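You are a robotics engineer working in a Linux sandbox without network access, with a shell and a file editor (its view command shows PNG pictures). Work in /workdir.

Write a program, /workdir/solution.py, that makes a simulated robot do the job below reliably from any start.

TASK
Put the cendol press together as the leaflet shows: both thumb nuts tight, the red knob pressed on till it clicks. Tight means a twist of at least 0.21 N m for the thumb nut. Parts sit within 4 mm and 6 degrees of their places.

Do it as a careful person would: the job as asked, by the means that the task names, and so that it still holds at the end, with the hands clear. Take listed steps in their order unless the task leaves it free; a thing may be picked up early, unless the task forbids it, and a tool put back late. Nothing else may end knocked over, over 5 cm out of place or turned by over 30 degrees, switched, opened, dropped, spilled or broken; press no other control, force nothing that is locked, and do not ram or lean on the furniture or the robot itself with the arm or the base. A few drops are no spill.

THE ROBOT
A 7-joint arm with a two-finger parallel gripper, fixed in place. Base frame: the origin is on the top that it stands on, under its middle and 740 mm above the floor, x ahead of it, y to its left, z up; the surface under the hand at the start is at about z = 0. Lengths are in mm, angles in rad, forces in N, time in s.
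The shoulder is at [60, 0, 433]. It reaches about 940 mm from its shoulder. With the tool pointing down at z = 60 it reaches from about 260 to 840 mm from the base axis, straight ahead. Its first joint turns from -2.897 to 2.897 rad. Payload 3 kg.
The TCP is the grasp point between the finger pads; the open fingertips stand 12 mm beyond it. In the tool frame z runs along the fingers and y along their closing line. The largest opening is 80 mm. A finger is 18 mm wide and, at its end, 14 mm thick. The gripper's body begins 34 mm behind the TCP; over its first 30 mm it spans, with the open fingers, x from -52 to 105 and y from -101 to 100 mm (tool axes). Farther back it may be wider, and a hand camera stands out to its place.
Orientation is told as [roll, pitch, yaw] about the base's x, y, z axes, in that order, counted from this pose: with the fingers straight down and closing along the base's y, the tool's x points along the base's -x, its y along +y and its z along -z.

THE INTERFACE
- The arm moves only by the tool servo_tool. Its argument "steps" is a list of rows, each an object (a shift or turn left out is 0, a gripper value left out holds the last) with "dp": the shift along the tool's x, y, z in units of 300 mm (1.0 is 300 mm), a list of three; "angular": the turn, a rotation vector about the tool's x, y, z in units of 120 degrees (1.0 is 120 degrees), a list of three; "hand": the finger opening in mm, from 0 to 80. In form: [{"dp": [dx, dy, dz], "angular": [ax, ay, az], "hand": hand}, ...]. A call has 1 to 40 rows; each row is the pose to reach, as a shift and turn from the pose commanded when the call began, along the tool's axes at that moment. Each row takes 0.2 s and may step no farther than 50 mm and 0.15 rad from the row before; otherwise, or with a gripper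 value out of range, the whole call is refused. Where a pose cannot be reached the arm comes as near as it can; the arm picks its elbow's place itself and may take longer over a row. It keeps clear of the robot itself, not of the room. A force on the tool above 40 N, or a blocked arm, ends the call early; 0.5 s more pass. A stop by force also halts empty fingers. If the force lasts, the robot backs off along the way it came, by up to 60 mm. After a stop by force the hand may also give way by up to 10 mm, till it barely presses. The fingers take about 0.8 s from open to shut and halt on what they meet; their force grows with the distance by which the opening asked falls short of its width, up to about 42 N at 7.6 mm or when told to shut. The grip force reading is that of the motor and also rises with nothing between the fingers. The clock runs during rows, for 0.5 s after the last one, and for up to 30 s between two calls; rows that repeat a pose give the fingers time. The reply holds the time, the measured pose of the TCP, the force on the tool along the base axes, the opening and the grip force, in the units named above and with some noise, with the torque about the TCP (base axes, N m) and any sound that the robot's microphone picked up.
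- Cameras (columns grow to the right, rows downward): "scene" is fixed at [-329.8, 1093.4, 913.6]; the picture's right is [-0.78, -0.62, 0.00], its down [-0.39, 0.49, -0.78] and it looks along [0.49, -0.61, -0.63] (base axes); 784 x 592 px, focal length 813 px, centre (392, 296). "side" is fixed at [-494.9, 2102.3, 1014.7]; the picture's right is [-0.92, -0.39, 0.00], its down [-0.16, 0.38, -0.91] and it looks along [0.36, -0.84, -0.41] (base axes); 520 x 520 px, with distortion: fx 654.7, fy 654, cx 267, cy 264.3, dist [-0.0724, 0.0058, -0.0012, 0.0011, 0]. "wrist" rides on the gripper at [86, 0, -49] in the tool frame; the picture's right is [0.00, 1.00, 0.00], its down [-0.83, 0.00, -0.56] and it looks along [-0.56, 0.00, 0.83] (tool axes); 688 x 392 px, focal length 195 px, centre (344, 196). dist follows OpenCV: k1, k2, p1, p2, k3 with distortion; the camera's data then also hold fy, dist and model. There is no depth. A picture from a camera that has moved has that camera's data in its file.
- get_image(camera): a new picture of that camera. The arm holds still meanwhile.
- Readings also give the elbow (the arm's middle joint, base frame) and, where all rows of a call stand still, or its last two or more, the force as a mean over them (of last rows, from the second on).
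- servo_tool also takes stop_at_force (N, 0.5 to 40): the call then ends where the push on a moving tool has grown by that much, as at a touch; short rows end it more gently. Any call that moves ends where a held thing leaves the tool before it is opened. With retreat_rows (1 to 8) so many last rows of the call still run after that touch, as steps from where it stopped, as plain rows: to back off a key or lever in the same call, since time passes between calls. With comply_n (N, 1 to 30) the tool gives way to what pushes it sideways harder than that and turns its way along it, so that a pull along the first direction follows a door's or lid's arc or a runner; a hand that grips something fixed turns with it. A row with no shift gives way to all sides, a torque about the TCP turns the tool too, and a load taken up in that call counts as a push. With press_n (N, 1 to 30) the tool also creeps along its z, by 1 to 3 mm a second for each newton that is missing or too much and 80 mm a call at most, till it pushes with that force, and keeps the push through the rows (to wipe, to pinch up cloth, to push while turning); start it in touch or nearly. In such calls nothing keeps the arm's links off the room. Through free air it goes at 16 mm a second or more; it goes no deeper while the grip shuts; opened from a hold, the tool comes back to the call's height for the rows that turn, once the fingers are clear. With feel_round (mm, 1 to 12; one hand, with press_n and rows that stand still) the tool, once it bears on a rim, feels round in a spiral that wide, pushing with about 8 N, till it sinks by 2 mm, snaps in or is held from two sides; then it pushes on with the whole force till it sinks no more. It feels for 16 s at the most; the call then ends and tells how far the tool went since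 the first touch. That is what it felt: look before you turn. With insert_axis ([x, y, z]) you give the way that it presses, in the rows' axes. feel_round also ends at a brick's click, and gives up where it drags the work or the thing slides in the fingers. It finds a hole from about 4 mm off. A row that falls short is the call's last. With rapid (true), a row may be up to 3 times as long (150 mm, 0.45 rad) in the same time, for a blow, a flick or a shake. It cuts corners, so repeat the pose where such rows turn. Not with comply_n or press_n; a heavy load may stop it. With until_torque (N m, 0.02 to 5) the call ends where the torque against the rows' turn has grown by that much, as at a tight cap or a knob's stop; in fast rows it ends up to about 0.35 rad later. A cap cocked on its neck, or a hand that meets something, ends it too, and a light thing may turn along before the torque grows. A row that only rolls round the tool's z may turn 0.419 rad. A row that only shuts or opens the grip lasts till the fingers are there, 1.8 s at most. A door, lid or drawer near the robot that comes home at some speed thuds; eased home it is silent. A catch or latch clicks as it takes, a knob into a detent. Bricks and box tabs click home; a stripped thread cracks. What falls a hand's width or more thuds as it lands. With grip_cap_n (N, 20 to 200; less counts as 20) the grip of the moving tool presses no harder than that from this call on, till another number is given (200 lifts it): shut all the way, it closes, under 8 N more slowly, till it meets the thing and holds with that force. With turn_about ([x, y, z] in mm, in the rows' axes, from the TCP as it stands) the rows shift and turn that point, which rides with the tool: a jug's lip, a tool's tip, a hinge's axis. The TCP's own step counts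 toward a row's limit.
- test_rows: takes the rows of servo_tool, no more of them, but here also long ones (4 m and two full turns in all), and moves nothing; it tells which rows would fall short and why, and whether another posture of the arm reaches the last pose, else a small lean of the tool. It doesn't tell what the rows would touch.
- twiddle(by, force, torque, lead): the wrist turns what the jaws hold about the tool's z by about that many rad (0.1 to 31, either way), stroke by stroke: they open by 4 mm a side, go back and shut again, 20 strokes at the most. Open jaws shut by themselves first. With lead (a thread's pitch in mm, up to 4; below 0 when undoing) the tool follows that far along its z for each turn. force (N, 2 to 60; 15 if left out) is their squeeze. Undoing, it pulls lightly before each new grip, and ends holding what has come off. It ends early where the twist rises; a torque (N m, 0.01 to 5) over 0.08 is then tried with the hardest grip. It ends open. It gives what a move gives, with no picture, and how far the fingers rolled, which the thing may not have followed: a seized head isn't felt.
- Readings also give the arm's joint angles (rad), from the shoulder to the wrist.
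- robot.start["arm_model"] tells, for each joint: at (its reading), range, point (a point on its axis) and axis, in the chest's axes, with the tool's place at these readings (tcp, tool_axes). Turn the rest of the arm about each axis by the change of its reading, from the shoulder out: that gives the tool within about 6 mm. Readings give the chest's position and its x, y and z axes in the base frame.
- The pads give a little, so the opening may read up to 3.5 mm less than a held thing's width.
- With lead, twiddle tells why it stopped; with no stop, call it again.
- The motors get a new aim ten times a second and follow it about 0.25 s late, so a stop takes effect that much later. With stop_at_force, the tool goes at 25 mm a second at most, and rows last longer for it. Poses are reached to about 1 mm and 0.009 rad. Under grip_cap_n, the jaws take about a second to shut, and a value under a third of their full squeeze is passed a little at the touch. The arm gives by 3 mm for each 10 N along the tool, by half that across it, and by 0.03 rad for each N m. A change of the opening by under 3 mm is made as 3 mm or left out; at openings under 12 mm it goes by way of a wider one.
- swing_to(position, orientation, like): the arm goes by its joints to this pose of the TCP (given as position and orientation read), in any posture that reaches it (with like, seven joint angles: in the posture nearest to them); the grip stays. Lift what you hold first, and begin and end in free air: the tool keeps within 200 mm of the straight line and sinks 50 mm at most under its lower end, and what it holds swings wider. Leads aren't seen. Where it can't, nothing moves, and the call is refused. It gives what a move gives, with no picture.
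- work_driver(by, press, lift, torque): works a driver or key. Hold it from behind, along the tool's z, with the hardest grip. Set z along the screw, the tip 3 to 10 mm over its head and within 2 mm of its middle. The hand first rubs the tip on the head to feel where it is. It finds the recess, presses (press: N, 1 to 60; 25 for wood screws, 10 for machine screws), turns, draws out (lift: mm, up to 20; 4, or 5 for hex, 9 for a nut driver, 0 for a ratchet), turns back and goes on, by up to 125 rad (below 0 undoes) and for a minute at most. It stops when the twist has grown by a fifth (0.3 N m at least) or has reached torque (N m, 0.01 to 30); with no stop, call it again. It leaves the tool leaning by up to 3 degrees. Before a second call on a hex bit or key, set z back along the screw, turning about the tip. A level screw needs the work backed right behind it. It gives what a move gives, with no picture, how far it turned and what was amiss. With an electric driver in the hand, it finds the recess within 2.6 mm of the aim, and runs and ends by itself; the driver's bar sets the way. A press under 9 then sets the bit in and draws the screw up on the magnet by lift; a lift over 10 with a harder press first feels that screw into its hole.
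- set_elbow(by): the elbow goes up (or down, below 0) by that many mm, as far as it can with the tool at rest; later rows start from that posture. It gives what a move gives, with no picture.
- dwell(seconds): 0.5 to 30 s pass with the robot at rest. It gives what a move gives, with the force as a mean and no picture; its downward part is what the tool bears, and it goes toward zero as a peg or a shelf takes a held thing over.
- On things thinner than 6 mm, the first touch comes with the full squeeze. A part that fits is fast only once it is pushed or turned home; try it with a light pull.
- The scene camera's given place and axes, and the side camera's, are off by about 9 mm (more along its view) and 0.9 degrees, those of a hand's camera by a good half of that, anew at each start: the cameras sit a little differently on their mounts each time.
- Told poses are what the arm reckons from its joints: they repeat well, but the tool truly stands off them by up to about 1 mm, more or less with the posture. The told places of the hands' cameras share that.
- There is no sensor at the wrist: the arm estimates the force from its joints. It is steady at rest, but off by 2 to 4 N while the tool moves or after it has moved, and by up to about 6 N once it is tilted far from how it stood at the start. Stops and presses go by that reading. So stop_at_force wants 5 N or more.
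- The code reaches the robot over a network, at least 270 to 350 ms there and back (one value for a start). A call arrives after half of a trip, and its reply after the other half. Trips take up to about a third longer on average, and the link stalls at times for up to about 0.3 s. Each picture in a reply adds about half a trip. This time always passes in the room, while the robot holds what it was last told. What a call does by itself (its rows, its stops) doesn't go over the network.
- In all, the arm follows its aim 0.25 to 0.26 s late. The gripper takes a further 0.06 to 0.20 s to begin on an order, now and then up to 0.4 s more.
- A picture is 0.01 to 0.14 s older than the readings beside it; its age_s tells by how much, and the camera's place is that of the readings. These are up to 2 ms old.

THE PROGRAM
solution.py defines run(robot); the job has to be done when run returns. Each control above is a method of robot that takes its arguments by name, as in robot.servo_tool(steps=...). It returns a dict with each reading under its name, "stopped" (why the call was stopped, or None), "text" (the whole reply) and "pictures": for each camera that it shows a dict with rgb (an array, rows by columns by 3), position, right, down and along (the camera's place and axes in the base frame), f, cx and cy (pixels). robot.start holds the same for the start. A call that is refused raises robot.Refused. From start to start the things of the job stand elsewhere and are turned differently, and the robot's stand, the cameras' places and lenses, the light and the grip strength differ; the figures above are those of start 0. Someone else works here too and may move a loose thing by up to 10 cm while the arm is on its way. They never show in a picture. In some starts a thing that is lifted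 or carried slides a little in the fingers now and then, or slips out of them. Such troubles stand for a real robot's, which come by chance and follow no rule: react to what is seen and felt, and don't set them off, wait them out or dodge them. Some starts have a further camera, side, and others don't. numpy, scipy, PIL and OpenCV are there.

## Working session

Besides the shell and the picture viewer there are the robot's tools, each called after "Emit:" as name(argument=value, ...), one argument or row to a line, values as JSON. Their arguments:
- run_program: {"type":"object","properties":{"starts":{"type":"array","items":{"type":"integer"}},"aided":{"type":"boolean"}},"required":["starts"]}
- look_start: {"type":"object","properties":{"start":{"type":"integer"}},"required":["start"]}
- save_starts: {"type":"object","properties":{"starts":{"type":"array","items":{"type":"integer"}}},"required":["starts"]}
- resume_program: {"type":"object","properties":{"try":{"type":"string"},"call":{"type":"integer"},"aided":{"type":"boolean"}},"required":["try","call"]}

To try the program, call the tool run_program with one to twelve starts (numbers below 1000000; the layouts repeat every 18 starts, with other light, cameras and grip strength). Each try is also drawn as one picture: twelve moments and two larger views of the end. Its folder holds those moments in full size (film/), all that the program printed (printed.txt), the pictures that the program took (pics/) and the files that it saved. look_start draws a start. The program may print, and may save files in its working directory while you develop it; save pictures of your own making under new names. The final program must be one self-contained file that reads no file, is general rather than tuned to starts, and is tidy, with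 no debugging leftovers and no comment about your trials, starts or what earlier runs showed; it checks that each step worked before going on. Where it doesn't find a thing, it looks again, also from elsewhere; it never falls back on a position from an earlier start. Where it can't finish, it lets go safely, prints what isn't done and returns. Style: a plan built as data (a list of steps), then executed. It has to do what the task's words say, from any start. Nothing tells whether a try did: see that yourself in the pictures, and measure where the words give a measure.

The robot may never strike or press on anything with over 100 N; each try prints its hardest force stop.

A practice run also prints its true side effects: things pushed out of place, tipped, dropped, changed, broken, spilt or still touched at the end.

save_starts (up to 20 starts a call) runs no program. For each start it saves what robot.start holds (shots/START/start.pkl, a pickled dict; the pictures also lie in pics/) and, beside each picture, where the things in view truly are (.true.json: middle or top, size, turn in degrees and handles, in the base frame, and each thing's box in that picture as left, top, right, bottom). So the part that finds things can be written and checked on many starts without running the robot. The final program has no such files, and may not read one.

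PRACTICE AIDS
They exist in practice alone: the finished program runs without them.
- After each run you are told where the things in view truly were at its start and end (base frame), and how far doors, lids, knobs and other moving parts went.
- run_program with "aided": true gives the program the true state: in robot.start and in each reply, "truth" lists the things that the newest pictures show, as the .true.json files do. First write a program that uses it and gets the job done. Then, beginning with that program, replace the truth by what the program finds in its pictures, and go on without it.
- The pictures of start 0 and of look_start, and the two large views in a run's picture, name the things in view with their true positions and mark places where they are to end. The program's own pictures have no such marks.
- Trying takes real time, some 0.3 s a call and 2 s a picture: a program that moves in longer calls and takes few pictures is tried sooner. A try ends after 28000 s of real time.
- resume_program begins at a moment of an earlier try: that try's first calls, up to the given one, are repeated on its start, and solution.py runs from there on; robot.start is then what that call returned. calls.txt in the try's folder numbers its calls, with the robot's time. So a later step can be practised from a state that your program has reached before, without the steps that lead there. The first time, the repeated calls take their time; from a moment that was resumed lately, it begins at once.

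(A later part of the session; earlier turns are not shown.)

```bash
cd /workdir && cat src/i_scout.py src/j_parts.py src/l_plan.py dev/spy.py dev/tail.py
```

```text
# -------------------------------------------------------------------- keeping track of the things
# A gaze is the camera's distance, and the hand's turn and tilt in degrees.

CALIBRATION_GAZES = [(310, -80, 5), (320, -40, 40), (290, 0, 15), (320, 40, 40), (310, 80, 5)]
SEARCH_GAZES = [(300, -45, 10), (300, 0, 32), (300, 45, 10)]
CLOSE_GAZES = [(200, -50, 25), (190, 0, 21), (200, 50, 25)]
SLIDE = (0.5, 0.3, 3, 2, 0.5, 1)    # how a thing may move in the fingers: x along their line, z up
TRAYS = {"blue tray": ("bowl", "sieve", "knob", "lid", "plunger", "barrel"),
         "ribbed tray": ("yoke", "cradle", "spacer", "spacer", "nut", "nut")}


class Scout(Eyes):
    """Leads the camera about, and keeps the arm's model of the table true."""

    def __init__(self, arm):
        super().__init__(arm)
        self.base = None
        self.clarity = 0.8      # how well the held thing's edges showed when it was taken
        self.unmoved = set()    # things that were missed in a picture, yet found in their places

    def tour(self, point, gazes):
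        return [self.look() for gaze in gazes if self.arm.gaze(np.r_[point[:2], max(point[2], 15)], *gaze)]

    def overview(self, direction, yaw=0.0):
        return self.tour(SHOULDER * (1, 1, 0) + apply(turn(z=direction), (330, 0, 0)), [(410, yaw, 10)])

    def sight(self, kind, views, middle):
        """Add one of the large things, looking farther and farther round until it shows."""
        for aside in (0, -40, 40, -80, 80, -120, 120):
            direction = bearing(middle) + aside
            views += self.overview(direction) if aside else []
            spot = SHOULDER + apply(turn(z=aside), middle - SHOULDER)
            fit = self.find(kind, views[-3:], spot, 420)
            if fit and fit.score() > GONE + 0.1:
                self.arm.things.append(Thing(kind, fit.pose))
                return self.arm.things[-1]
        raise Trouble(f"the {kind} is nowhere to be seen")

    def survey(self):
        """Find everything on the table, and calibrate the camera on the way."""
        arm, scene = self.arm, self.arm.robot.start["pictures"]["scene"]
        arm.move(at_height(arm.aim, max(arm.aim[2, 3], 335)))
        arm.things[1:] = [Thing("unseen", np.eye(4))]
        watched = scene["position"] - scene["along"] * scene["position"][2] / scene["along"][2]
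        views = self.overview(bearing(watched)) or [self.look()]
        self.balance(views[0])
        self.base = self.sight("base", views, apply(views[0].camera(), 150 * UP))
        middle = self.base.pose[:3, 3]
        for aside in (-20, 20):
            views += self.overview(bearing(middle) + aside, -aside)
        leaflet, *trays = (self.sight(kind, views, middle) for kind in ("leaflet", *TRAYS))
        beside = (inverse(leaflet.pose) @ trays[1].pose)[0, 3]
        arm.things[1:2] = [Thing("fence", leaflet.pose @ wall) for wall in (
            shift(y=97), turn(z=-90 * np.sign(beside)) @ shift(y=abs(beside) + 290))]
        views += self.tour(middle, CALIBRATION_GAZES)
        for _ in range(2):
            self.calibrate(self.base, views)
        for thing in (leaflet, *trays):
            self.seek(thing, views, 130, GONE + 0.1)
        for tray in trays:
            near = self.tour(tray.pose[:3, 3], SEARCH_GAZES)
            for kind in TRAYS[tray.kind]:
                arm.things.append(self.seek(Thing(kind, tray.pose), near))
            views += near
        self.adjust([thing for thing in arm.things if thing.kind in PATCHES], views)

    def haunts(self, last):
        """Where to look for something: at its last place, then on the trays and the base."""
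        return [last] + sorted((thing.pose[:3, 3] for thing in self.arm.things if thing.kind in FLOORS),
                               key=lambda spot: length(spot - last))

    def seek(self, thing, views=None, radius=280, sure=SURE):
        """Find a standing thing round its last place: in the views, else by looking there and elsewhere."""
        spots = self.haunts(thing.pose[:3, 3])
        for spot, seen in [(spots[0], views)] * bool(views) + [(spot, None) for spot in spots]:
            seen = seen or self.tour(spot, SEARCH_GAZES)
            fit = self.find(thing.kind, seen, spot, radius, thing) if seen else None
            NOTE("seek", thing.kind, fit and fit.score(), fit and fit.pose[:3, 3])  # DEV
            if fit and fit.score() > sure:
                self.put(thing, self.resting(thing.kind, fit.pose))
                return thing
        raise Trouble(f"the {thing.kind} is nowhere to be seen")

    def recover(self, part):
        """Find a part that has left its place, and the way that it lies."""
        for spot in self.haunts(part.middle * (1, 1, 0)):
            views = []
            for gazes, radius in ((SEARCH_GAZES, 280), (CLOSE_GAZES, 25)):
                views += self.tour(spot, gazes) or self.tour(spot, SEARCH_GAZES)
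                fit = views and self.likeliest(part, self.fallen_poses(part, views, spot, radius), views)
                if not fit:
                    break
                spot = Thing(part.kind, fit.pose).middle
            if fit and fit.score() > FAIR:
                part.pose = top_toward(part.kind, fit.pose, UP)
                level = shift(*spot) @ turn(z=heading(part.pose)) @ inverse(core(part.kind))
                if bounds(part.kind)[1][0] * np.radians(lean(part.pose)) < 3.5:
                    rest = self.resting(part.kind, level)
                    part.pose = rest if abs(rest - level)[2, 3] < 3.5 else level
                return part
        raise Trouble(f"the {part.kind} is nowhere to be seen")

    def put(self, thing, pose):
        """Note a thing's new pose; what is built on the base goes with it."""
        period = PERIODS.get(thing.kind, 360)
        thing.pose = pose @ turn(z=period * round((heading(thing.pose) - heading(pose)) / period))
        for part in self.arm.things:
            if part.seat is not None:
                part.pose = self.base.pose @ part.seat

    def track(self, thing, views):
        """Follow a thing in new views; false if they show that it has left its place."""
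        fit = Fit(thing.kind, thing.pose, views, self.arm.others(thing))
        if fit.count < 20:
            return True
        score = fit.snap(4, 4, 0, 0, 0, 2 * (thing.kind in PERIODS)).refine().score()
        NOTE("track", thing.kind, fit.count, round(score, 2), motion(inverse(thing.pose) @ fit.pose))  # DEV
        if score > SURE and apart(fit.pose, thing.pose) > 2:
            self.put(thing, slid(thing.pose, fit.pose))
        return score > GONE or fit.quality > SURE

    def review(self, views, near):
        """Check the loose things near one of them, and seek the missing; true if none was."""
        gone = [thing for thing in self.arm.others()
                if thing.kind in PATCHES and thing.seat is None and thing not in self.unmoved
                and apart(thing.pose, near.pose) < 230 and not self.track(thing, views)]
        for thing in gone:
            before, search = thing.pose, self.recover if is_loose_part(thing) else self.seek
            if apart(search(thing).pose, before) < 5:
                self.unmoved.add(thing)
        return not gone

    def pinpoint(self, thing, views, *but):
        """A thing's pose in close views. Its height is left free, so that errors of the camera's
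        place shift it just as they shift the part in the hand."""
        slack = {"post": 0.6, "base": 0.6}.get(thing.kind, 2.0)
        spin = slack * (thing.kind in PERIODS)
        fit = Fit(thing.kind, thing.pose, views, self.arm.others(thing, *but),
                  (slack, slack, 0.5, 0.02, 0.02, spin / 2 + 0.01))
        fit = fit.or_snapped(0.05, 2, 2, 0, 0, 0, 2 * spin)
        NOTE("pinpoint", thing.kind, fit.count, round(fit.quality, 2), motion(inverse(thing.pose) @ fit.pose), "err", ERR(thing.kind, fit.pose))  # DEV
        return fit.pose if fit.quality > 0.4 else thing.pose

    def gauge(self, views, settling=None):
        """Find how the held thing sits in the fingers: as it has just settled, or after a slide."""
        arm, before = self.arm, self.arm.pose @ self.arm.hold
        kind, views = arm.held.kind, [view.riding() for view in views]
        if settling:
            fit = Fit(kind, before, views, [], settling).or_snapped(0.05, 6, 6, 0, 0, 0, 0)
            self.clarity = fit.quality
        else:
            pinch = upright(arm.pose @ turn(z=90), arm.pose[2, 3])

            def sunk(down):
                pose = shift(z=-down) @ before
                return Fit(kind, pose, views, [], SLIDE, inverse(pose) @ pinch)
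            fit = sunk(0).or_snapped(0.08, 0, 0, 6, 0, 0, 0)
            if fit.quality < 0.9 * self.clarity:
                wide = max((sunk(down).snap(0, 0, 2, 12, 0, 0).refine() for down in range(-8, 25, 4)),
                           key=lambda other: other.quality * min(other.count / max(fit.count, 1), 1))
                fit = wide if wide.quality > fit.quality + 0.1 else fit
        NOTE("gauge", kind, fit.count, round(fit.quality, 2), round(fit.strayed(before), 1), motion(inverse(arm.pose) @ fit.pose @ inverse(arm.hold)), "err", ERR(kind, fit.pose))  # DEV
        if fit.quality > GONE and (settling or fit.strayed(before) > 0.5):
            arm.hold = inverse(arm.pose) @ fit.pose


# ------------------------------------------------------------------------ how the parts are held

@dataclass
class Handling:
    grips: list         # poses of the tool in the part's axes, the best first
    opening: int        # of the fingers on their way to the part
    width: float        # what they read when they hold it
    belts: tuple = ()   # heights at which it can be pinched from any direction
    play: tuple = (2, 2, 0.3, 0.7, 0.7, 1.5)    # how it may shift and turn as they shut
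    step_back: float = 35   # from over its seat, for the camera to see the seat past it
    shallower: tuple = (0, 3)   # how much higher than its grips the part may be taken

    @property
    def inside(self):
        return self.opening < self.width

    @property
    def gripping(self):
        return self.width + 14 if self.inside else 0

    @property
    def released(self):
        return min(self.opening, round(self.width + 12))

    @property
    def narrow(self):
        return min(self.opening, round(self.width + 8))


def grips(z, *tilts):
    return [shift(z=z) @ tool(0, tilt) for tilt in tilts]


HANDLING = {
    "bowl": Handling([shift(0, side * 49.5, 38) @ tool(0, 0, side * 13) for side in (1, -1)],
                     24, 4.5, play=(2, 2, 2, 3, 3, 2)),
    "cradle": Handling([shift(z=7) @ tool(yaw) for yaw in (35, -35, 60, -60, 90, 15, -15)],
                       4, 16.5, shallower=(0, 3, 6.5)),
    "spacer": Handling(grips(71, 15, 0, 30, -15), 40, 18.3, (12, 37, 62)),
    "sieve": Handling(grips(21.5, 0, 20, -20), 76, 58, (14,)),
    "barrel": Handling(grips(53, 0, 20, -20), 70, 48, (12, 30, 48)),
    "plunger": Handling(grips(128, 20, 0, -20), 34, 8.1, (60, 90, 120)),
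    "lid": Handling([shift(2, 0, 17.5) @ tool(0, 42), shift(1.5, 0, 26.3) @ tool(0, 42),
                     shift(-2, 0, 17.5) @ tool(0, -42)], 70, 51.5, (11,)),
    "yoke": Handling([shift(37, 0, 10) @ tool(0, tilt) for tilt in (20, 0)],
                     50, 27.6, (6,), step_back=-25, shallower=(0, 3, 6)),
    "nut": Handling(grips(17, 0), 44, 28.8, (11,)),
    "knob": Handling(grips(24, 15, 0, 30), 60, 39.1, (19.5,)),
}
TIP_OVER = 6.0      # mm over the ground from which a part may be let tip onto its foot


def spins(kind):
    """The turns under which a part is the same."""
    return [turn(z=yaw) for yaw in range(0, 360, PERIODS.get(kind, 10))]


def holes(kind):
    """The points under a part that have to meet their counterparts."""
    return np.array([(-POST, 0, 0), (POST, 0, 0)] if kind in LONG else [(0, 0, 0)], float)


def stances(kind, hold):
    """Poses over the origin in which the hand can put a part down, with their costs: the most upright first."""
    grip = inverse(hold)
    axis = unit(np.cross(UP, grip[:3, 2]) + 1e-3 * grip[:3, 1])
    for angle in range(0, 125, 5):
        pose = laid(kind, turn(*(angle * axis)))
        rise = max(3 - apply(pose @ grip, hand_skin(HANDLING[kind].opening))[:, 2].min(), 0)
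        tilt = lean(pose @ grip @ DOWN)
        if rise < TIP_OVER and tilt < 70:
            yield angle / 8 + (angle > 0) + rise / 4 + (tilt / 50) ** 2, shift(z=rise) @ pose


def pinches(kind):
    """Every grip by which a part can be lifted, with the cost of putting it down so and its width."""
    handling = HANDLING[kind]
    found = [(grip, handling.width) for grip in handling.grips + sum(
        (grips(z, *range(0, 360, 10)) for z in handling.belts), [])]
    if kind == "yoke":
        found += [(core(kind) @ turn(x=side) @ grip, height(kind))
                  for side in (-90, 90) for grip in grips(12, 0, 30, -30)]
    for (grip, width), back in product(found, (0, 3.5, 7)):
        grip = grip @ shift(z=-back)
        costs = [cost for cost, _ in stances(kind, top_toward(kind, inverse(grip), -UP))]
        if costs and Thing(kind, inverse(grip)).distance(hand_skin(handling.opening)).min() > 1:
            yield min(costs) + back / 7, grip, width


def ways_down(cost, pose, opening, shut, aside=0.0):
    """From above all loose things down to a pose, at the last slanting toward the robot if asked."""
    standoff = shift(*(aside * unit(pose[:3, 3] * (1, 1, 0)) + 65 * UP)) @ pose
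    straight = [at_height(standoff, max(standoff[2, 3] + 40, 190)), standoff]
    leaned = [leaned_out(above) for above in straight]
    return [Way(cost + aside / 30, above + [shift(z=15) @ pose, pose], opening, shut)
            for above in ([straight] if np.allclose(straight, leaned) else [leaned, straight])]


# ------------------------------------------------------------------------------------- the plan

@dataclass
class Step:
    kind: str
    x: float            # the part's place along the base
    z: float            # the height of its foot there
    guides: list        # what it passes onto on its way down, and the height of that thing's top
    finish: callable


PLAN = [
    Step("bowl", 0, 18, [("base", 24)], Fitter.set_down),
    Step("cradle", 0, 70, [("post", POST_TOP)], Fitter.set_down),
    Step("spacer", -POST, 78, [("post", POST_TOP)], Fitter.set_down),
    Step("spacer", POST, 78, [("post", POST_TOP)], Fitter.set_down),
    Step("sieve", 0, 71, [("cradle", 78)], Fitter.set_down),
    Step("barrel", 0, 82, [("sieve", 92)], Fitter.set_down),
    Step("plunger", 0, 82, [("barrel", 142)], Fitter.set_down),
    Step("lid", 0, 136, [("plunger", 230), ("barrel", 142)], Fitter.set_down),
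    Step("yoke", 0, 152, [("plunger", 230), ("post", POST_TOP)], Fitter.let_slide),
    Step("nut", -POST, 164, [("post", POST_TOP)], Fitter.screw_tight),
    Step("nut", POST, 164, [("post", POST_TOP)], Fitter.screw_tight),
    Step("knob", 0, 223, [("plunger", 230)], Fitter.press_home),
]


def run(robot):
    fitter, undone = Fitter(robot), list(PLAN)
    try:
        fitter.scout.survey()
        while undone:
            fitter.build(undone[0])
            print(f"The {undone.pop(0).kind} is in place.")
        print("The press is assembled.")
    except (Trouble, robot.Refused) as trouble:
        print(f"Stopping: {trouble}. Not fitted: {', '.join(step.kind for step in undone)}.")
    fitter.retire()

# ---- development wrapper
import pickle as _pk, time as _time
np.set_printoptions(precision=2,suppress=True,linewidth=200)
NAMES={'press base':'base','enamel bowl':'bowl','cradle plate':'cradle','yoke bar':'yoke','sieve cup':'sieve','barrel lid':'lid','thumb nut':'nut','palm knob':'knob','cendol press leaflet':'leaflet','draining tray':'blue tray'}
class Spy:
    STD=('t','position','orientation','ft_force','moment','width','grasp_force','joint angles','elbow','chest position','chest axes','stopped','text','pictures','truth','arm_model',"joints allow a turn about the tool's z of",'stops so far','taken')
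    def __init__(s,r):
        s.r=r; s.start=r.start; s.Refused=r.Refused; s.n=0; s.np=0; s.last=r.start; s.truth=r.start.get('truth'); s.log=open('log.txt','w',buffering=1); s.tag=''; s.extra={}
        import builtins
        def pr(*a,**k): builtins.print(*a,**k); builtins.print('>>',*a,file=s.log)
        globals()['print']=pr; globals()['SPY']=s
    def note(s,*a):
        import builtins; builtins.print('##',*a,file=s.log)
    def __getattr__(s,name):
        def call(**k):
            try: rep=getattr(s.r,name)(**k)
            except s.r.Refused as e:
                s.log.write(f'REFUSED {name} {e} {np.round(k.get("like",0),2)} {np.round(k.get("position",0))}\n'); raise
            s.n+=1
            kk={a:b for a,b in k.items() if a not in('steps','position','orientation','like')}
            if name=='get_image':
                s.truth=rep.get('truth')
                pc=rep['pictures'][k['camera']]
                _pk.dump(dict(pc,rgb=cv2.imencode('.png',pc['rgb'])[1],reading={a:b for a,b in s.last.items() if a!='pictures'},truth=s.truth,**s.extra),open(f'{s.n:03d}_{s.tag}.pkl','wb'))
                s.log.write(f'{s.n} picture {s.tag}\n')
            elif 'position' in rep:
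                s.last=rep
                ex={a:b for a,b in rep.items() if a not in s.STD and not a.startswith('stopped')}
                s.log.write(f"{s.n} t{rep['t']} {name[:5]}{len(k.get('steps',[])) or ''} {kk or ''} p{rep['position']} o{rep['orientation']} F{rep['ft_force']} M{rep['moment']} w{rep['width']}/{rep['grasp_force']} q{np.round(rep['joint angles'],2).tolist()} {(rep['stopped'] or '')[:60].replace('the force on the tool changed by as much as','force')} {ex or ''}\n".replace(', ',','))
            else: s.log.write(f"{s.n} {name} {rep['text']}\n")
            return rep
        return call
def true_things(truth):
    return [Thing(NAMES.get(t['name'],t['name']),shift(t['centre'][0],t['centre'][1],t['foot_top_z'][0])@turn(z=t['yaw'])) for t in truth or [] if NAMES.get(t['name'],t['name']) in SOLIDS]

def NOTE(*a):
    if 'SPY' in globals(): SPY.note(*a)
def ERR(kind,pose):
    T=true_things(SPY.truth) if 'SPY' in globals() else []
    if kind=='post': T=[Thing('post',t.pose@shift(x)) for t in T if t.kind=='base' for x in(-POST,POST)]
    T=[t for t in T if t.kind==kind]
    if not T: return None
    t=min(T,key=lambda t:apart(t.pose,pose))
    return np.r_[(pose-t.pose)[:3,3],[wrap(heading(pose)-heading(t.pose),PERIODS[kind])] if kind in PERIODS else []].round(1)
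_run=run
def run(robot):
    import sys,traceback
    spy=Spy(robot); look=Eyes.look; build=Fitter.build; cur={'k':'survey','old':[]}
    def look2(self):
        f=sys._getframe(1)
        while f.f_code.co_name.startswith('<'): f=f.f_back
        a=self.arm; spy.tag=cur['k']+'_'+f.f_code.co_name
        spy.extra=dict(mount=self.mount,told=self.told_mount,grey=getattr(self,'grey',None),hold=a.hold,held=a.things.index(a.held) if a.held else None,things=[(t.kind,t.pose,t.seat) for t in a.things])
        v=look(self)
        for t in spy.truth or []:
            k=NAMES.get(t['name'],t['name']); c=np.array(t['centre']); same=[o for o in cur['old'] if o[0]==k]
            if len(same)<(2 if k in('nut','spacer') else 1) and all(length(o[1]-c)>5 for o in same): cur['old'].append([k,c]); continue
            o=min(same,key=lambda o:length(o[1]-c))
            if length(o[1]-c)>3:
                if k!=cur['k'] or not a.held: spy.note('MOVED',k,o[1],c,'tilt',t['tilt'])
                if len(same)>1: o=[q for q in same if not any(length(q[1]-u['centre'])<3 for u in spy.truth if u is not t)]; o=min(o or same,key=lambda o:length(o[1]-c))
                o[1]=c
        return v
    def build2(self,step):
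        cur['k']=step.kind; spy.note('STEP',step.kind,step.x,'cpu',round(_time.process_time())); return build(self,step)
    Eyes.look=look2; Fitter.build=build2
    import builtins
    globals()['print']=lambda *a:(builtins.print('>>',*a,file=spy.log),'is in place' in str(a[0]) or builtins.print(*a))
    try: _run(spy)
    except Exception: print(traceback.format_exc()[-700:])
```

```bash
cd /workdir && cat src/k_fitter.py
```

```text
# ------------------------------------------------------------------------------------- the work

ATTEMPTS = 5
TOUCH = 13          # N that end a descent
LIFT = 22           # N that end a withdrawal
PUSH = 30           # N that end a push
SNUG = 0.3          # N m that a nut has to withstand, with a margin over the 0.21 asked for
FIRM = 0.5          # N m with which it is then pulled up
PITCH = 1.25
THREAD = 8.0        # mm that a nut goes down its thread


class Fitter:
    """Takes the parts and builds them into the press."""

    def __init__(self, robot):
        self.arm = Pilot(robot)
        self.scout = Scout(self.arm)
        self.way_out = []       # poses by which the hand leaves its work
        self.pinched = None     # the point of the held part at which the fingers shut
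        self.girth = None       # the part's width there

    def seat(self, step):
        return self.scout.base.pose @ shift(step.x, 0, step.z)

    def built(self, kind):
        return next(thing for thing in self.arm.things if thing.kind == kind)

    # Taking a part

    def ways_to_seat(self, step, hold):
        """Ways down to a step's seat for a hand that holds the part so."""
        handling = HANDLING[step.kind]
        top = max(thing.pose[2, 3] + height(thing.kind) for thing in self.arm.things
                  if thing.seat is not None or thing is self.scout.base)
        for spin, level in product(spins(step.kind), {top, max(step.guides[0][1], POST_TOP)}):
            pose = self.seat(step) @ spin @ inverse(hold)
            askew = abs(pose[:3, 0] @ self.seat(step)[:3, 1])
            yield Way(3 * askew * (step.kind == "nut") + 2 * (level < top - 5),
                      [shift(z=level + 14 - step.z) @ pose, pose], handling.released, handling.width)

    def way_to_grip(self, part, step):
        """The best way to a grip that also suits the seat; in a tight spot, a shallower one."""
        arm, handling = self.arm, HANDLING[part.kind]
        for higher in handling.shallower:
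            raised = [shift(z=higher) @ grip for grip in handling.grips]
            at_seat = [arm.choose(self.ways_to_seat(step, inverse(grip)), part) for grip in raised]
            usable = [(rank / 3 + way.cost, grip)
                      for rank, (grip, way) in enumerate(zip(raised, at_seat)) if way]
            for opening, aside in product((handling.opening, handling.narrow), (0, 45)):
                way = arm.choose(sum((ways_down(cost, part.pose @ spin @ grip, opening, handling.width, aside)
                                      for cost, grip in usable for spin in spins(part.kind)), []), part)
                if way:
                    return way
        return None

    def approach(self, part, way):
        """Follow a way down to a part; gives the views on it, or none if something had moved."""
        arm, scout, views = self.arm, self.scout, []
        poses = [inverse(part.pose) @ pose for pose in way.poses]
        arm.tried.append(way.poses[-1])
        arm.travel(way.joints)
        arm.set_fingers(way.opening)
        for pose in poses[:2]:
            arm.go(part.pose @ pose)
            views.append(scout.look())
            if not scout.review(views[-1:], part):
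                return []
        part.pose = slid(part.pose, scout.pinpoint(part, views))
        self.way_out = [part.pose @ pose for pose in poses[-2::-1]]
        arm.go(part.pose @ poses[-2], 5, stop_at_force=10)
        arm.go(part.pose @ poses[-1], 3, stop_at_force=9)
        return views + [scout.look()]

    def withdraw(self):
        """Rise straight off the work, then leave by the way that the hand came, as far as it is free."""
        arm = self.arm
        poses = [pose for pose in self.way_out if pose[2, 3] > arm.aim[2, 3]]
        for pose in [at_height(arm.aim, first[2, 3]) for first in poses[:1]] + poses[1:]:
            if arm.gap(arm.joints) > 12 and not arm.can_pass([pose]):
                break
            arm.go(pose, 8, stop_at_force=LIFT)
        self.way_out = []

    def draw_out(self, part):
        """Hook the fingers over a bar that lies on the ribs too near the stand, and slide it toward
        free room; false if that cannot be done."""
        arm, tray = self.arm, self.built("ribbed tray").pose
        bar = inverse(tray) @ part.pose
        bar = bar @ turn(z=180 * (abs(heading(bar)) > 90))
        both = [ways_down(abs(x) / 10, tray @ bar @ shift(x, -15, 24.5) @ tool(90, tilt), 60, 60, 40)
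                for x, tilt in product((0, -15, 15), (60, 65))]
        one_end = [ways_down(12, tray @ bar @ shift(x, -28, 23) @ tool(90 + yaw, 50), 0, 0, 40)
                   for x, yaw in product((-70, 70), (0, -20, 20, -40, 40))]
        way = lean(bar) < 1 and bar[2, 3] > 15 and bar[1, 3] < -25 and arm.choose(sum(both + one_end, []))
        if way and self.approach(part, way):
            arm.move(shift(z=-4.5) @ arm.aim, 1, stop_at_force=7)
            end = shift(np.clip(bar[0, 3], -10, 10), -4, bar[2, 3]) if way.opening else shift(y=50) @ bar
            steeper = shift(0, -14, 12) @ turn(x=14) @ shift(0, 14, -12)
            arm.move(tray @ end @ steeper @ inverse(tray @ bar) @ arm.aim, 4, 2, stop_at_force=12)
            self.way_out = [shift(z=80) @ arm.aim]
            self.withdraw()
            part.pose = tray @ end
            self.scout.recover(part)
        return bool(way)

    def shut_on(self, part, way, views):
        arm = self.arm
        seen = self.scout.pinpoint(part, views)
        arm.settle(slid(part.pose, seen) @ inverse(part.pose) @ arm.aim, [(0, 0, 0)], 1)
        arm.set_fingers(HANDLING[part.kind].gripping)
        arm.held, arm.hold = part, top_toward(part.kind, inverse(arm.pose) @ seen, -UP)
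        self.girth = way.shut
        self.check_hold([self.scout.look()], HANDLING[part.kind].play)

    def rearrange(self, part):
        """Take a part by any grip and stand it in the open, as upright as may be; false if none has room."""
        handling = HANDLING[part.kind]
        poses = [(cost, part.pose @ spin @ grip, width)
                 for cost, grip, width in pinches(part.kind) for spin in spins(part.kind)]
        for opening in (handling.opening, handling.narrow):
            way = self.arm.choose(sum((ways_down(cost, pose, opening, width) for cost, pose, width in poses
                                       if lean(pose @ DOWN) < 65 and abs(pose[2, 1]) < 0.45), []), part)
            if way:
                if views := self.approach(part, way):
                    self.shut_on(part, way, views)
                    self.withdraw()
                    self.set_aside()
                    self.scout.recover(part)
                return True
        return False

    def make_room(self, part):
        """Get a part to where the hand can grip it, or else its neighbour out of the way."""
        if part.kind == "yoke" and self.draw_out(part):
            return
        nearest = sorted(filter(is_loose_part, self.arm.things), key=lambda other: length(other.middle - part.middle))
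        if not any(map(self.rearrange, nearest[:3])):
            raise Trouble(f"the hand has no room at the {part.kind}")

    def grip(self, part, step):
        for _ in range(8):
            way = lean(part.pose) < 1 and self.way_to_grip(part, step)
            if not way:
                self.make_room(part)
            elif views := self.approach(part, way):
                return self.shut_on(part, way, views)
        raise Trouble(f"the hand did not get to the {part.kind}")

    def holding(self):
        return bool(self.arm.held) and abs(self.arm.width - self.girth) < 3.5

    def check_hold(self, views, settling=None):
        if not self.holding():
            raise Trouble(f"the fingers do not hold the {self.arm.held.kind}")
        self.scout.gauge(views, settling)
        pinched = inverse(self.arm.hold)[:3, 3]
        if settling:
            self.pinched = pinched
        elif length(pinched - self.pinched) > 7:
            raise Trouble(f"the {self.arm.held.kind} has slid too far in the fingers")

    # Bringing it to its seat

    def side_views(self, above, kind):
        """Views of the press from either side of a pose over it."""
        arm, views = self.arm, []
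        ahead = unit((apply(above, CAMERA) - above[:3, 3]) * (1, 1, 0))
        for side in (-45, 45):
            offset = side * np.cross(UP, ahead) - HANDLING[kind].step_back * ahead + 10 * UP
            for aside in (shift(*(share * offset)) @ above for share in (1, 0.5)):
                if arm.can_pass([aside, above]):
                    arm.go(aside)
                    break
            views.append(self.scout.look())
        return views

    def carry(self, step):
        """Bring the held part over its seat; gives views of the press from there."""
        arm, scout = self.arm, self.scout
        for _ in range(3):
            way = arm.choose(self.ways_to_seat(step, arm.hold))
            if not way:
                break
            arm.tried.append(way.poses[-1])
            arm.travel(way.joints)
            views = self.side_views(way.poses[0], step.kind)
            self.check_hold(views)
            if scout.base in scout.unmoved or scout.track(scout.base, views):
                scout.put(scout.base, upright(scout.pinpoint(scout.base, views), 0))
                arm.go(way.poses[0])
                if abs(arm.joints - way.joints).max() > 0.15:
                    arm.travel(way.joints)
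                self.way_out = way.poses[:1]
                return views
            scout.review(views, scout.base)
        raise Trouble(f"the {step.kind} could not be brought over its place")

    def target(self, step, guide, level, views):
        """Where the held part has to be to pass onto its guide, as the views show it."""
        scout, base = self.scout, self.scout.base

        def centre(thing, *but):
            return apply(scout.pinpoint(thing, views, *but), (level - thing.pose[2, 3]) * UP)
        yaw = heading(self.arm.aim @ self.arm.hold)
        if guide == "post" or step.kind in LONG:
            tips = [centre(Thing("post", base.pose @ shift(step.x + x)), base)
                    for x in holes(step.kind)[:, 0]]
            if step.kind in LONG:
                yaw += wrap(np.degrees(np.arctan2(*(tips[1] - tips[0])[1::-1])) - yaw, 180)
        middle = np.mean(tips, 0) if guide == "post" else centre(self.built(guide))
        return shift(*middle[:2], level) @ turn(z=yaw)

    def foot(self):
        """The height of the held part's underside, at its higher end."""
        return apply(self.arm.pose @ self.arm.hold, holes(self.arm.held.kind))[:, 2].max()

    def lower(self, level, pace):
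        """Lower the held part to a level, or until it bears on something."""
        arm = self.arm
        drop = (arm.aim @ arm.hold)[2, 3] - level
        return arm.move(shift(z=-drop) @ arm.aim, pace, stop_at_force=TOUCH)

    def hover(self, pose):
        arm = self.arm
        goal = shift(z=4) @ pose @ inverse(arm.hold)
        arm.go(goal, 4, stop_at_force=TOUCH)
        arm.settle(goal, apply(arm.hold, holes(arm.held.kind)))

    def thread(self, step, guide, level, views):
        """Pass the held part onto or into its guide, whose top is at a level."""
        arm, scout = self.arm, self.scout
        self.hover(self.target(step, guide, level, views))
        for offset in [(0, 0, 0)] * 2 + list(ring(1.0, 0, 6)):
            close = [scout.look()]
            self.check_hold(close)
            self.hover(shift(*offset) @ self.target(step, guide, level, views + close))
            self.lower(level - 5.5, 1)
            self.check_hold([scout.look()])
            NOTE("gate", step.kind, guide, offset, round(self.foot() - level, 1), arm.force)  # DEV
            if self.foot() < level - 2.7:
                return
            arm.go(shift(z=level + 4 - self.foot()) @ arm.pose, 4)
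        raise Trouble(f"the {step.kind} does not pass the {guide}")

    # Finishing it there

    def let_go(self, opening=None):
        arm = self.arm
        arm.held.pose = arm.pose @ arm.hold
        arm.move(at_height(arm.aim, arm.pose[2, 3]))
        arm.set_fingers(opening or HANDLING[arm.held.kind].released)
        arm.held = None

    def set_down(self, step):
        if self.foot() > step.z + 10:
            self.lower(step.z + 6, 2)
        self.lower(step.z - 1.5, 1)
        NOTE("down", step.kind, round(self.foot() - step.z, 1), self.arm.force)  # DEV
        if (self.arm.pose @ self.arm.hold)[2, 3] > step.z + 3:
            raise Trouble(f"the {step.kind} sticks above its seat")
        self.let_go()

    def let_slide(self, step):
        """Let a part slide the last way down its guides by itself: in the fingers it would cant."""
        part = self.arm.held
        self.lower(self.foot() - 3, 1)
        self.let_go()
        part.pose = upright(part.pose, step.z)

    def sweep(self, nut, sense):
        """How far the open hand can roll one way round a nut, in degrees."""
        arm, low = self.arm, nut.pose @ HANDLING["nut"].grips[0]
        for angle in range(0, sense * 90, sense * 5):
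            if (arm.after(arm.joints, [low @ turn(z=angle + sense * 12)]) is None
                    or arm.room([low @ turn(z=angle + sense * 5)], arm.width, nut) < 4):
                break
        return angle

    def stroke(self, nut, span, torque, squeeze):
        """Grip the nut and turn it on; true if it withstood the torque."""
        arm, handling = self.arm, HANDLING["nut"]

        def centre():
            across = unit(arm.pose[:3, 1] * (1, 1, 0))
            nut.pose = shift(*(0.5 * across * (across @ (arm.pose - nut.pose)[:3, 3]))) @ nut.pose
        start, end = (handling.grips[0] @ turn(z=angle) for angle in span)
        arm.go(nut.pose @ start, turning=14)
        arm.set_fingers(0, grip_cap_n=squeeze)
        if abs(arm.width - handling.width) > 3.5:
            raise Trouble("the fingers do not find the nut")
        centre()
        arm.move(nut.pose @ end, until_torque=torque)
        withstood = "torque" in (arm.reply["stopped"] or "")
        centre()
        arm.set_fingers(handling.released)
        return withstood

    def screw_tight(self, step):
        """Turn the nut down stroke by stroke. The pads slip before the thread takes harm."""
        arm, nut = self.arm, self.arm.held
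        self.let_go()
        left, stops = min(nut.pose[2, 3] - step.z + 1, THREAD), 0
        nut.pose = shift(*nut.pose[:2, 3], step.z) @ turn(z=heading(arm.aim @ DOWN))
        span = [self.sweep(nut, sense) for sense in (-1, 1)]
        if span[1] - span[0] < 30:
            raise Trouble("the hand has no room to turn the nut")
        while stops < 3:
            if left < -THREAD:
                raise Trouble("the nut does not come tight")
            nut.pose = at_height(nut.pose, step.z + max(left, 0))
            stops = stops + 1 if self.stroke(nut, span, SNUG, 25 + 4 * max(-left - 1, 0)) else 0
            left -= PITCH * (span[1] - span[0]) / 360
        nut.pose = at_height(nut.pose, step.z)
        for _ in range(2):
            self.stroke(nut, span, FIRM, 28)

    def push(self, depth):
        """Push straight down, a millimetre at a time; true once something has clicked."""
        arm, rest = self.arm, self.arm.force[2]
        for _ in range(int(depth)):
            if "snap" in arm.heard or arm.force[2] - rest > PUSH:
                break
            arm.follow([shift(z=-1) @ arm.aim] * 3)
        return "snap" in arm.heard

    def press_home(self, step):
        """Press the knob on; should it slide up in the grip, press it with the shut fingers."""
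        arm, knob = self.arm, self.arm.held
        clicked = self.push(self.foot() - step.z + 9)
        self.let_go()
        if not clicked:
            tips = apply(arm.aim, hand_skin(0))
            tip = tips[tips[:, 2] < tips[:, 2].min() + 1].mean(0)
            over = shift(*knob.pose[:2, 3], step.z + height("knob") + 7) @ shift(*-tip) @ arm.aim
            arm.through([at_height(arm.aim, over[2, 3]), over], 8)
            arm.set_fingers(0)
            clicked = self.push(20)
        knob.pose = at_height(knob.pose, step.z)
        if not clicked:
            raise Trouble("the knob did not click")

    def inspect(self, part, step):
        """Lift the hand off a part, and see that it sits in its place."""
        arm, scout = self.arm, self.scout
        self.withdraw()
        views = self.side_views(arm.aim, part.kind)
        scout.put(scout.base, upright(scout.pinpoint(scout.base, views), 0))
        fit = Fit(part.kind, part.pose, views, arm.others(part), (2, 2, 2, 1, 1, 1)).refine()
        off = inverse(self.seat(step)) @ fit.pose
        NOTE("inspect", part.kind, fit.count, round(fit.quality, 2), off[:3, 3], round(lean(off), 1), "err", ERR(part.kind, fit.pose))  # DEV
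        if fit.quality < GONE or length(off[:3, 3]) > 4 or lean(off) > 6:
            raise Trouble(f"the {part.kind} does not sit in its place")
        part.seat = shift(step.x, 0, step.z) @ turn(z=heading(off))
        part.pose = scout.base.pose @ part.seat

    def threaded(self, step):
        """Whether the held part has passed its last guide."""
        pose = self.arm.pose @ self.arm.hold
        return apart(pose, self.seat(step)) < 4 and lean(pose) < 15 and self.foot() < step.guides[-1][1] - 2

    def fit(self, part, step):
        arm = self.arm
        self.grip(part, step)
        if self.threaded(step):
            self.way_out = [shift(z=step.guides[0][1] + 14 - self.foot()) @ arm.aim]
        else:
            self.withdraw()
            self.check_hold([self.scout.look()])
            views = self.carry(step)
            for guide, level in step.guides:
                self.thread(step, guide, level, views)
        step.finish(self, step)
        self.inspect(part, step)

    # When something goes wrong

    def open_spots(self, part):
        """Free places between the trays and the leaflet, each with a cost for its nearness to other things."""
        arm, desk = self.arm, self.built("leaflet").pose
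        (x0, y0), (x1, y1) = sorted(tuple((inverse(desk) @ self.built(tray).pose)[:2, 3]) for tray in TRAYS)
        if part.kind in LONG:
            yield from ((0, self.built("ribbed tray").pose @ shift(0, y, 19)) for y in (-8, -22))
        for x, y in product(np.arange(x0 - 70, x1 + 75, 35), np.arange(max(y0, y1) - 70, -20, 35)):
            spot = self.scout.resting(part.kind, desk @ shift(x, y))
            room = min(thing.distance(apply(spot @ shift(z=30), skin(part.kind))).min() for thing in arm.others())
            if room > 15 and apart(spot, self.scout.base.pose) > 130:
                yield 60 / room - 1 + apart(spot, part.pose) / 300, spot

    def set_aside(self):
        """Put the held part down on a free spot, as upright as the hand can."""
        arm, part, opening = self.arm, self.arm.held, HANDLING[self.arm.held.kind].opening
        part.pose = arm.pose @ arm.hold
        best = sorted(stances(part.kind, arm.hold), key=lambda stance: stance[0])[:5:2]
        for _ in range(3):
            poses = [(cost + more, spot @ spin @ stance) for (cost, spot), (more, stance), spin in product(
                self.open_spots(part), best, spins(part.kind)[::1 if part.kind in LONG else 3])]
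            way = arm.choose(sum((ways_down(cost, pose @ inverse(arm.hold), opening, self.girth) for cost, pose in poses
                                  if clearance(apply(shift(z=9) @ pose, skin(part.kind)), arm.others()) > 8), []))
            if not way:
                break
            arm.tried.append(way.poses[-1])
            arm.travel(way.joints)
            part.pose = way.poses[-1] @ arm.hold
            if self.scout.review([self.scout.look()], part):
                self.way_out = way.poses[-2::-1]
                arm.through(way.poses[1:] + [shift(z=-2) @ way.poses[-1]], 4, stop_at_force=TOUCH)
                self.let_go(opening)
                return self.withdraw()
        raise Trouble(f"there is no place to put the {part.kind} down")

    def get_clear(self):
        """Take the hand out of the work, and put down what it holds."""
        arm = self.arm
        if self.holding():
            try:
                self.withdraw()
                return self.set_aside()
            except Trouble:
                if self.holding():
                    self.way_out = self.way_out or [arm.aim]
                    self.lower(0, 4)
        if arm.held:
            self.let_go()
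        self.withdraw()

    def build(self, step):
        """Do one step of the plan, in several attempts if need be."""
        arm = self.arm
        arm.tried, arm.heard, self.scout.unmoved = [], "", set()
        part = min((thing for thing in arm.things if thing.kind == step.kind and thing.seat is None),
                   key=lambda thing: apart(thing.pose, self.seat(step)))
        for attempt in range(ATTEMPTS):
            try:
                if attempt:
                    self.get_clear()
                    self.scout.seek(part)
                return self.fit(part, step)
            except (Trouble, arm.robot.Refused) as trouble:
                print(f"Attempt {attempt + 1} at the {step.kind}: {trouble}.")
        raise Trouble(f"the {step.kind} could not be fitted")

    def retire(self):
        """End with the hand empty and well clear of everything."""
        arm = self.arm
        try:
            self.get_clear()
            arm.go(forward(arm.aloft(arm.joints)))
        except (Trouble, arm.robot.Refused) as trouble:
            print(f"The hand may not be clear: {trouble}.")
```

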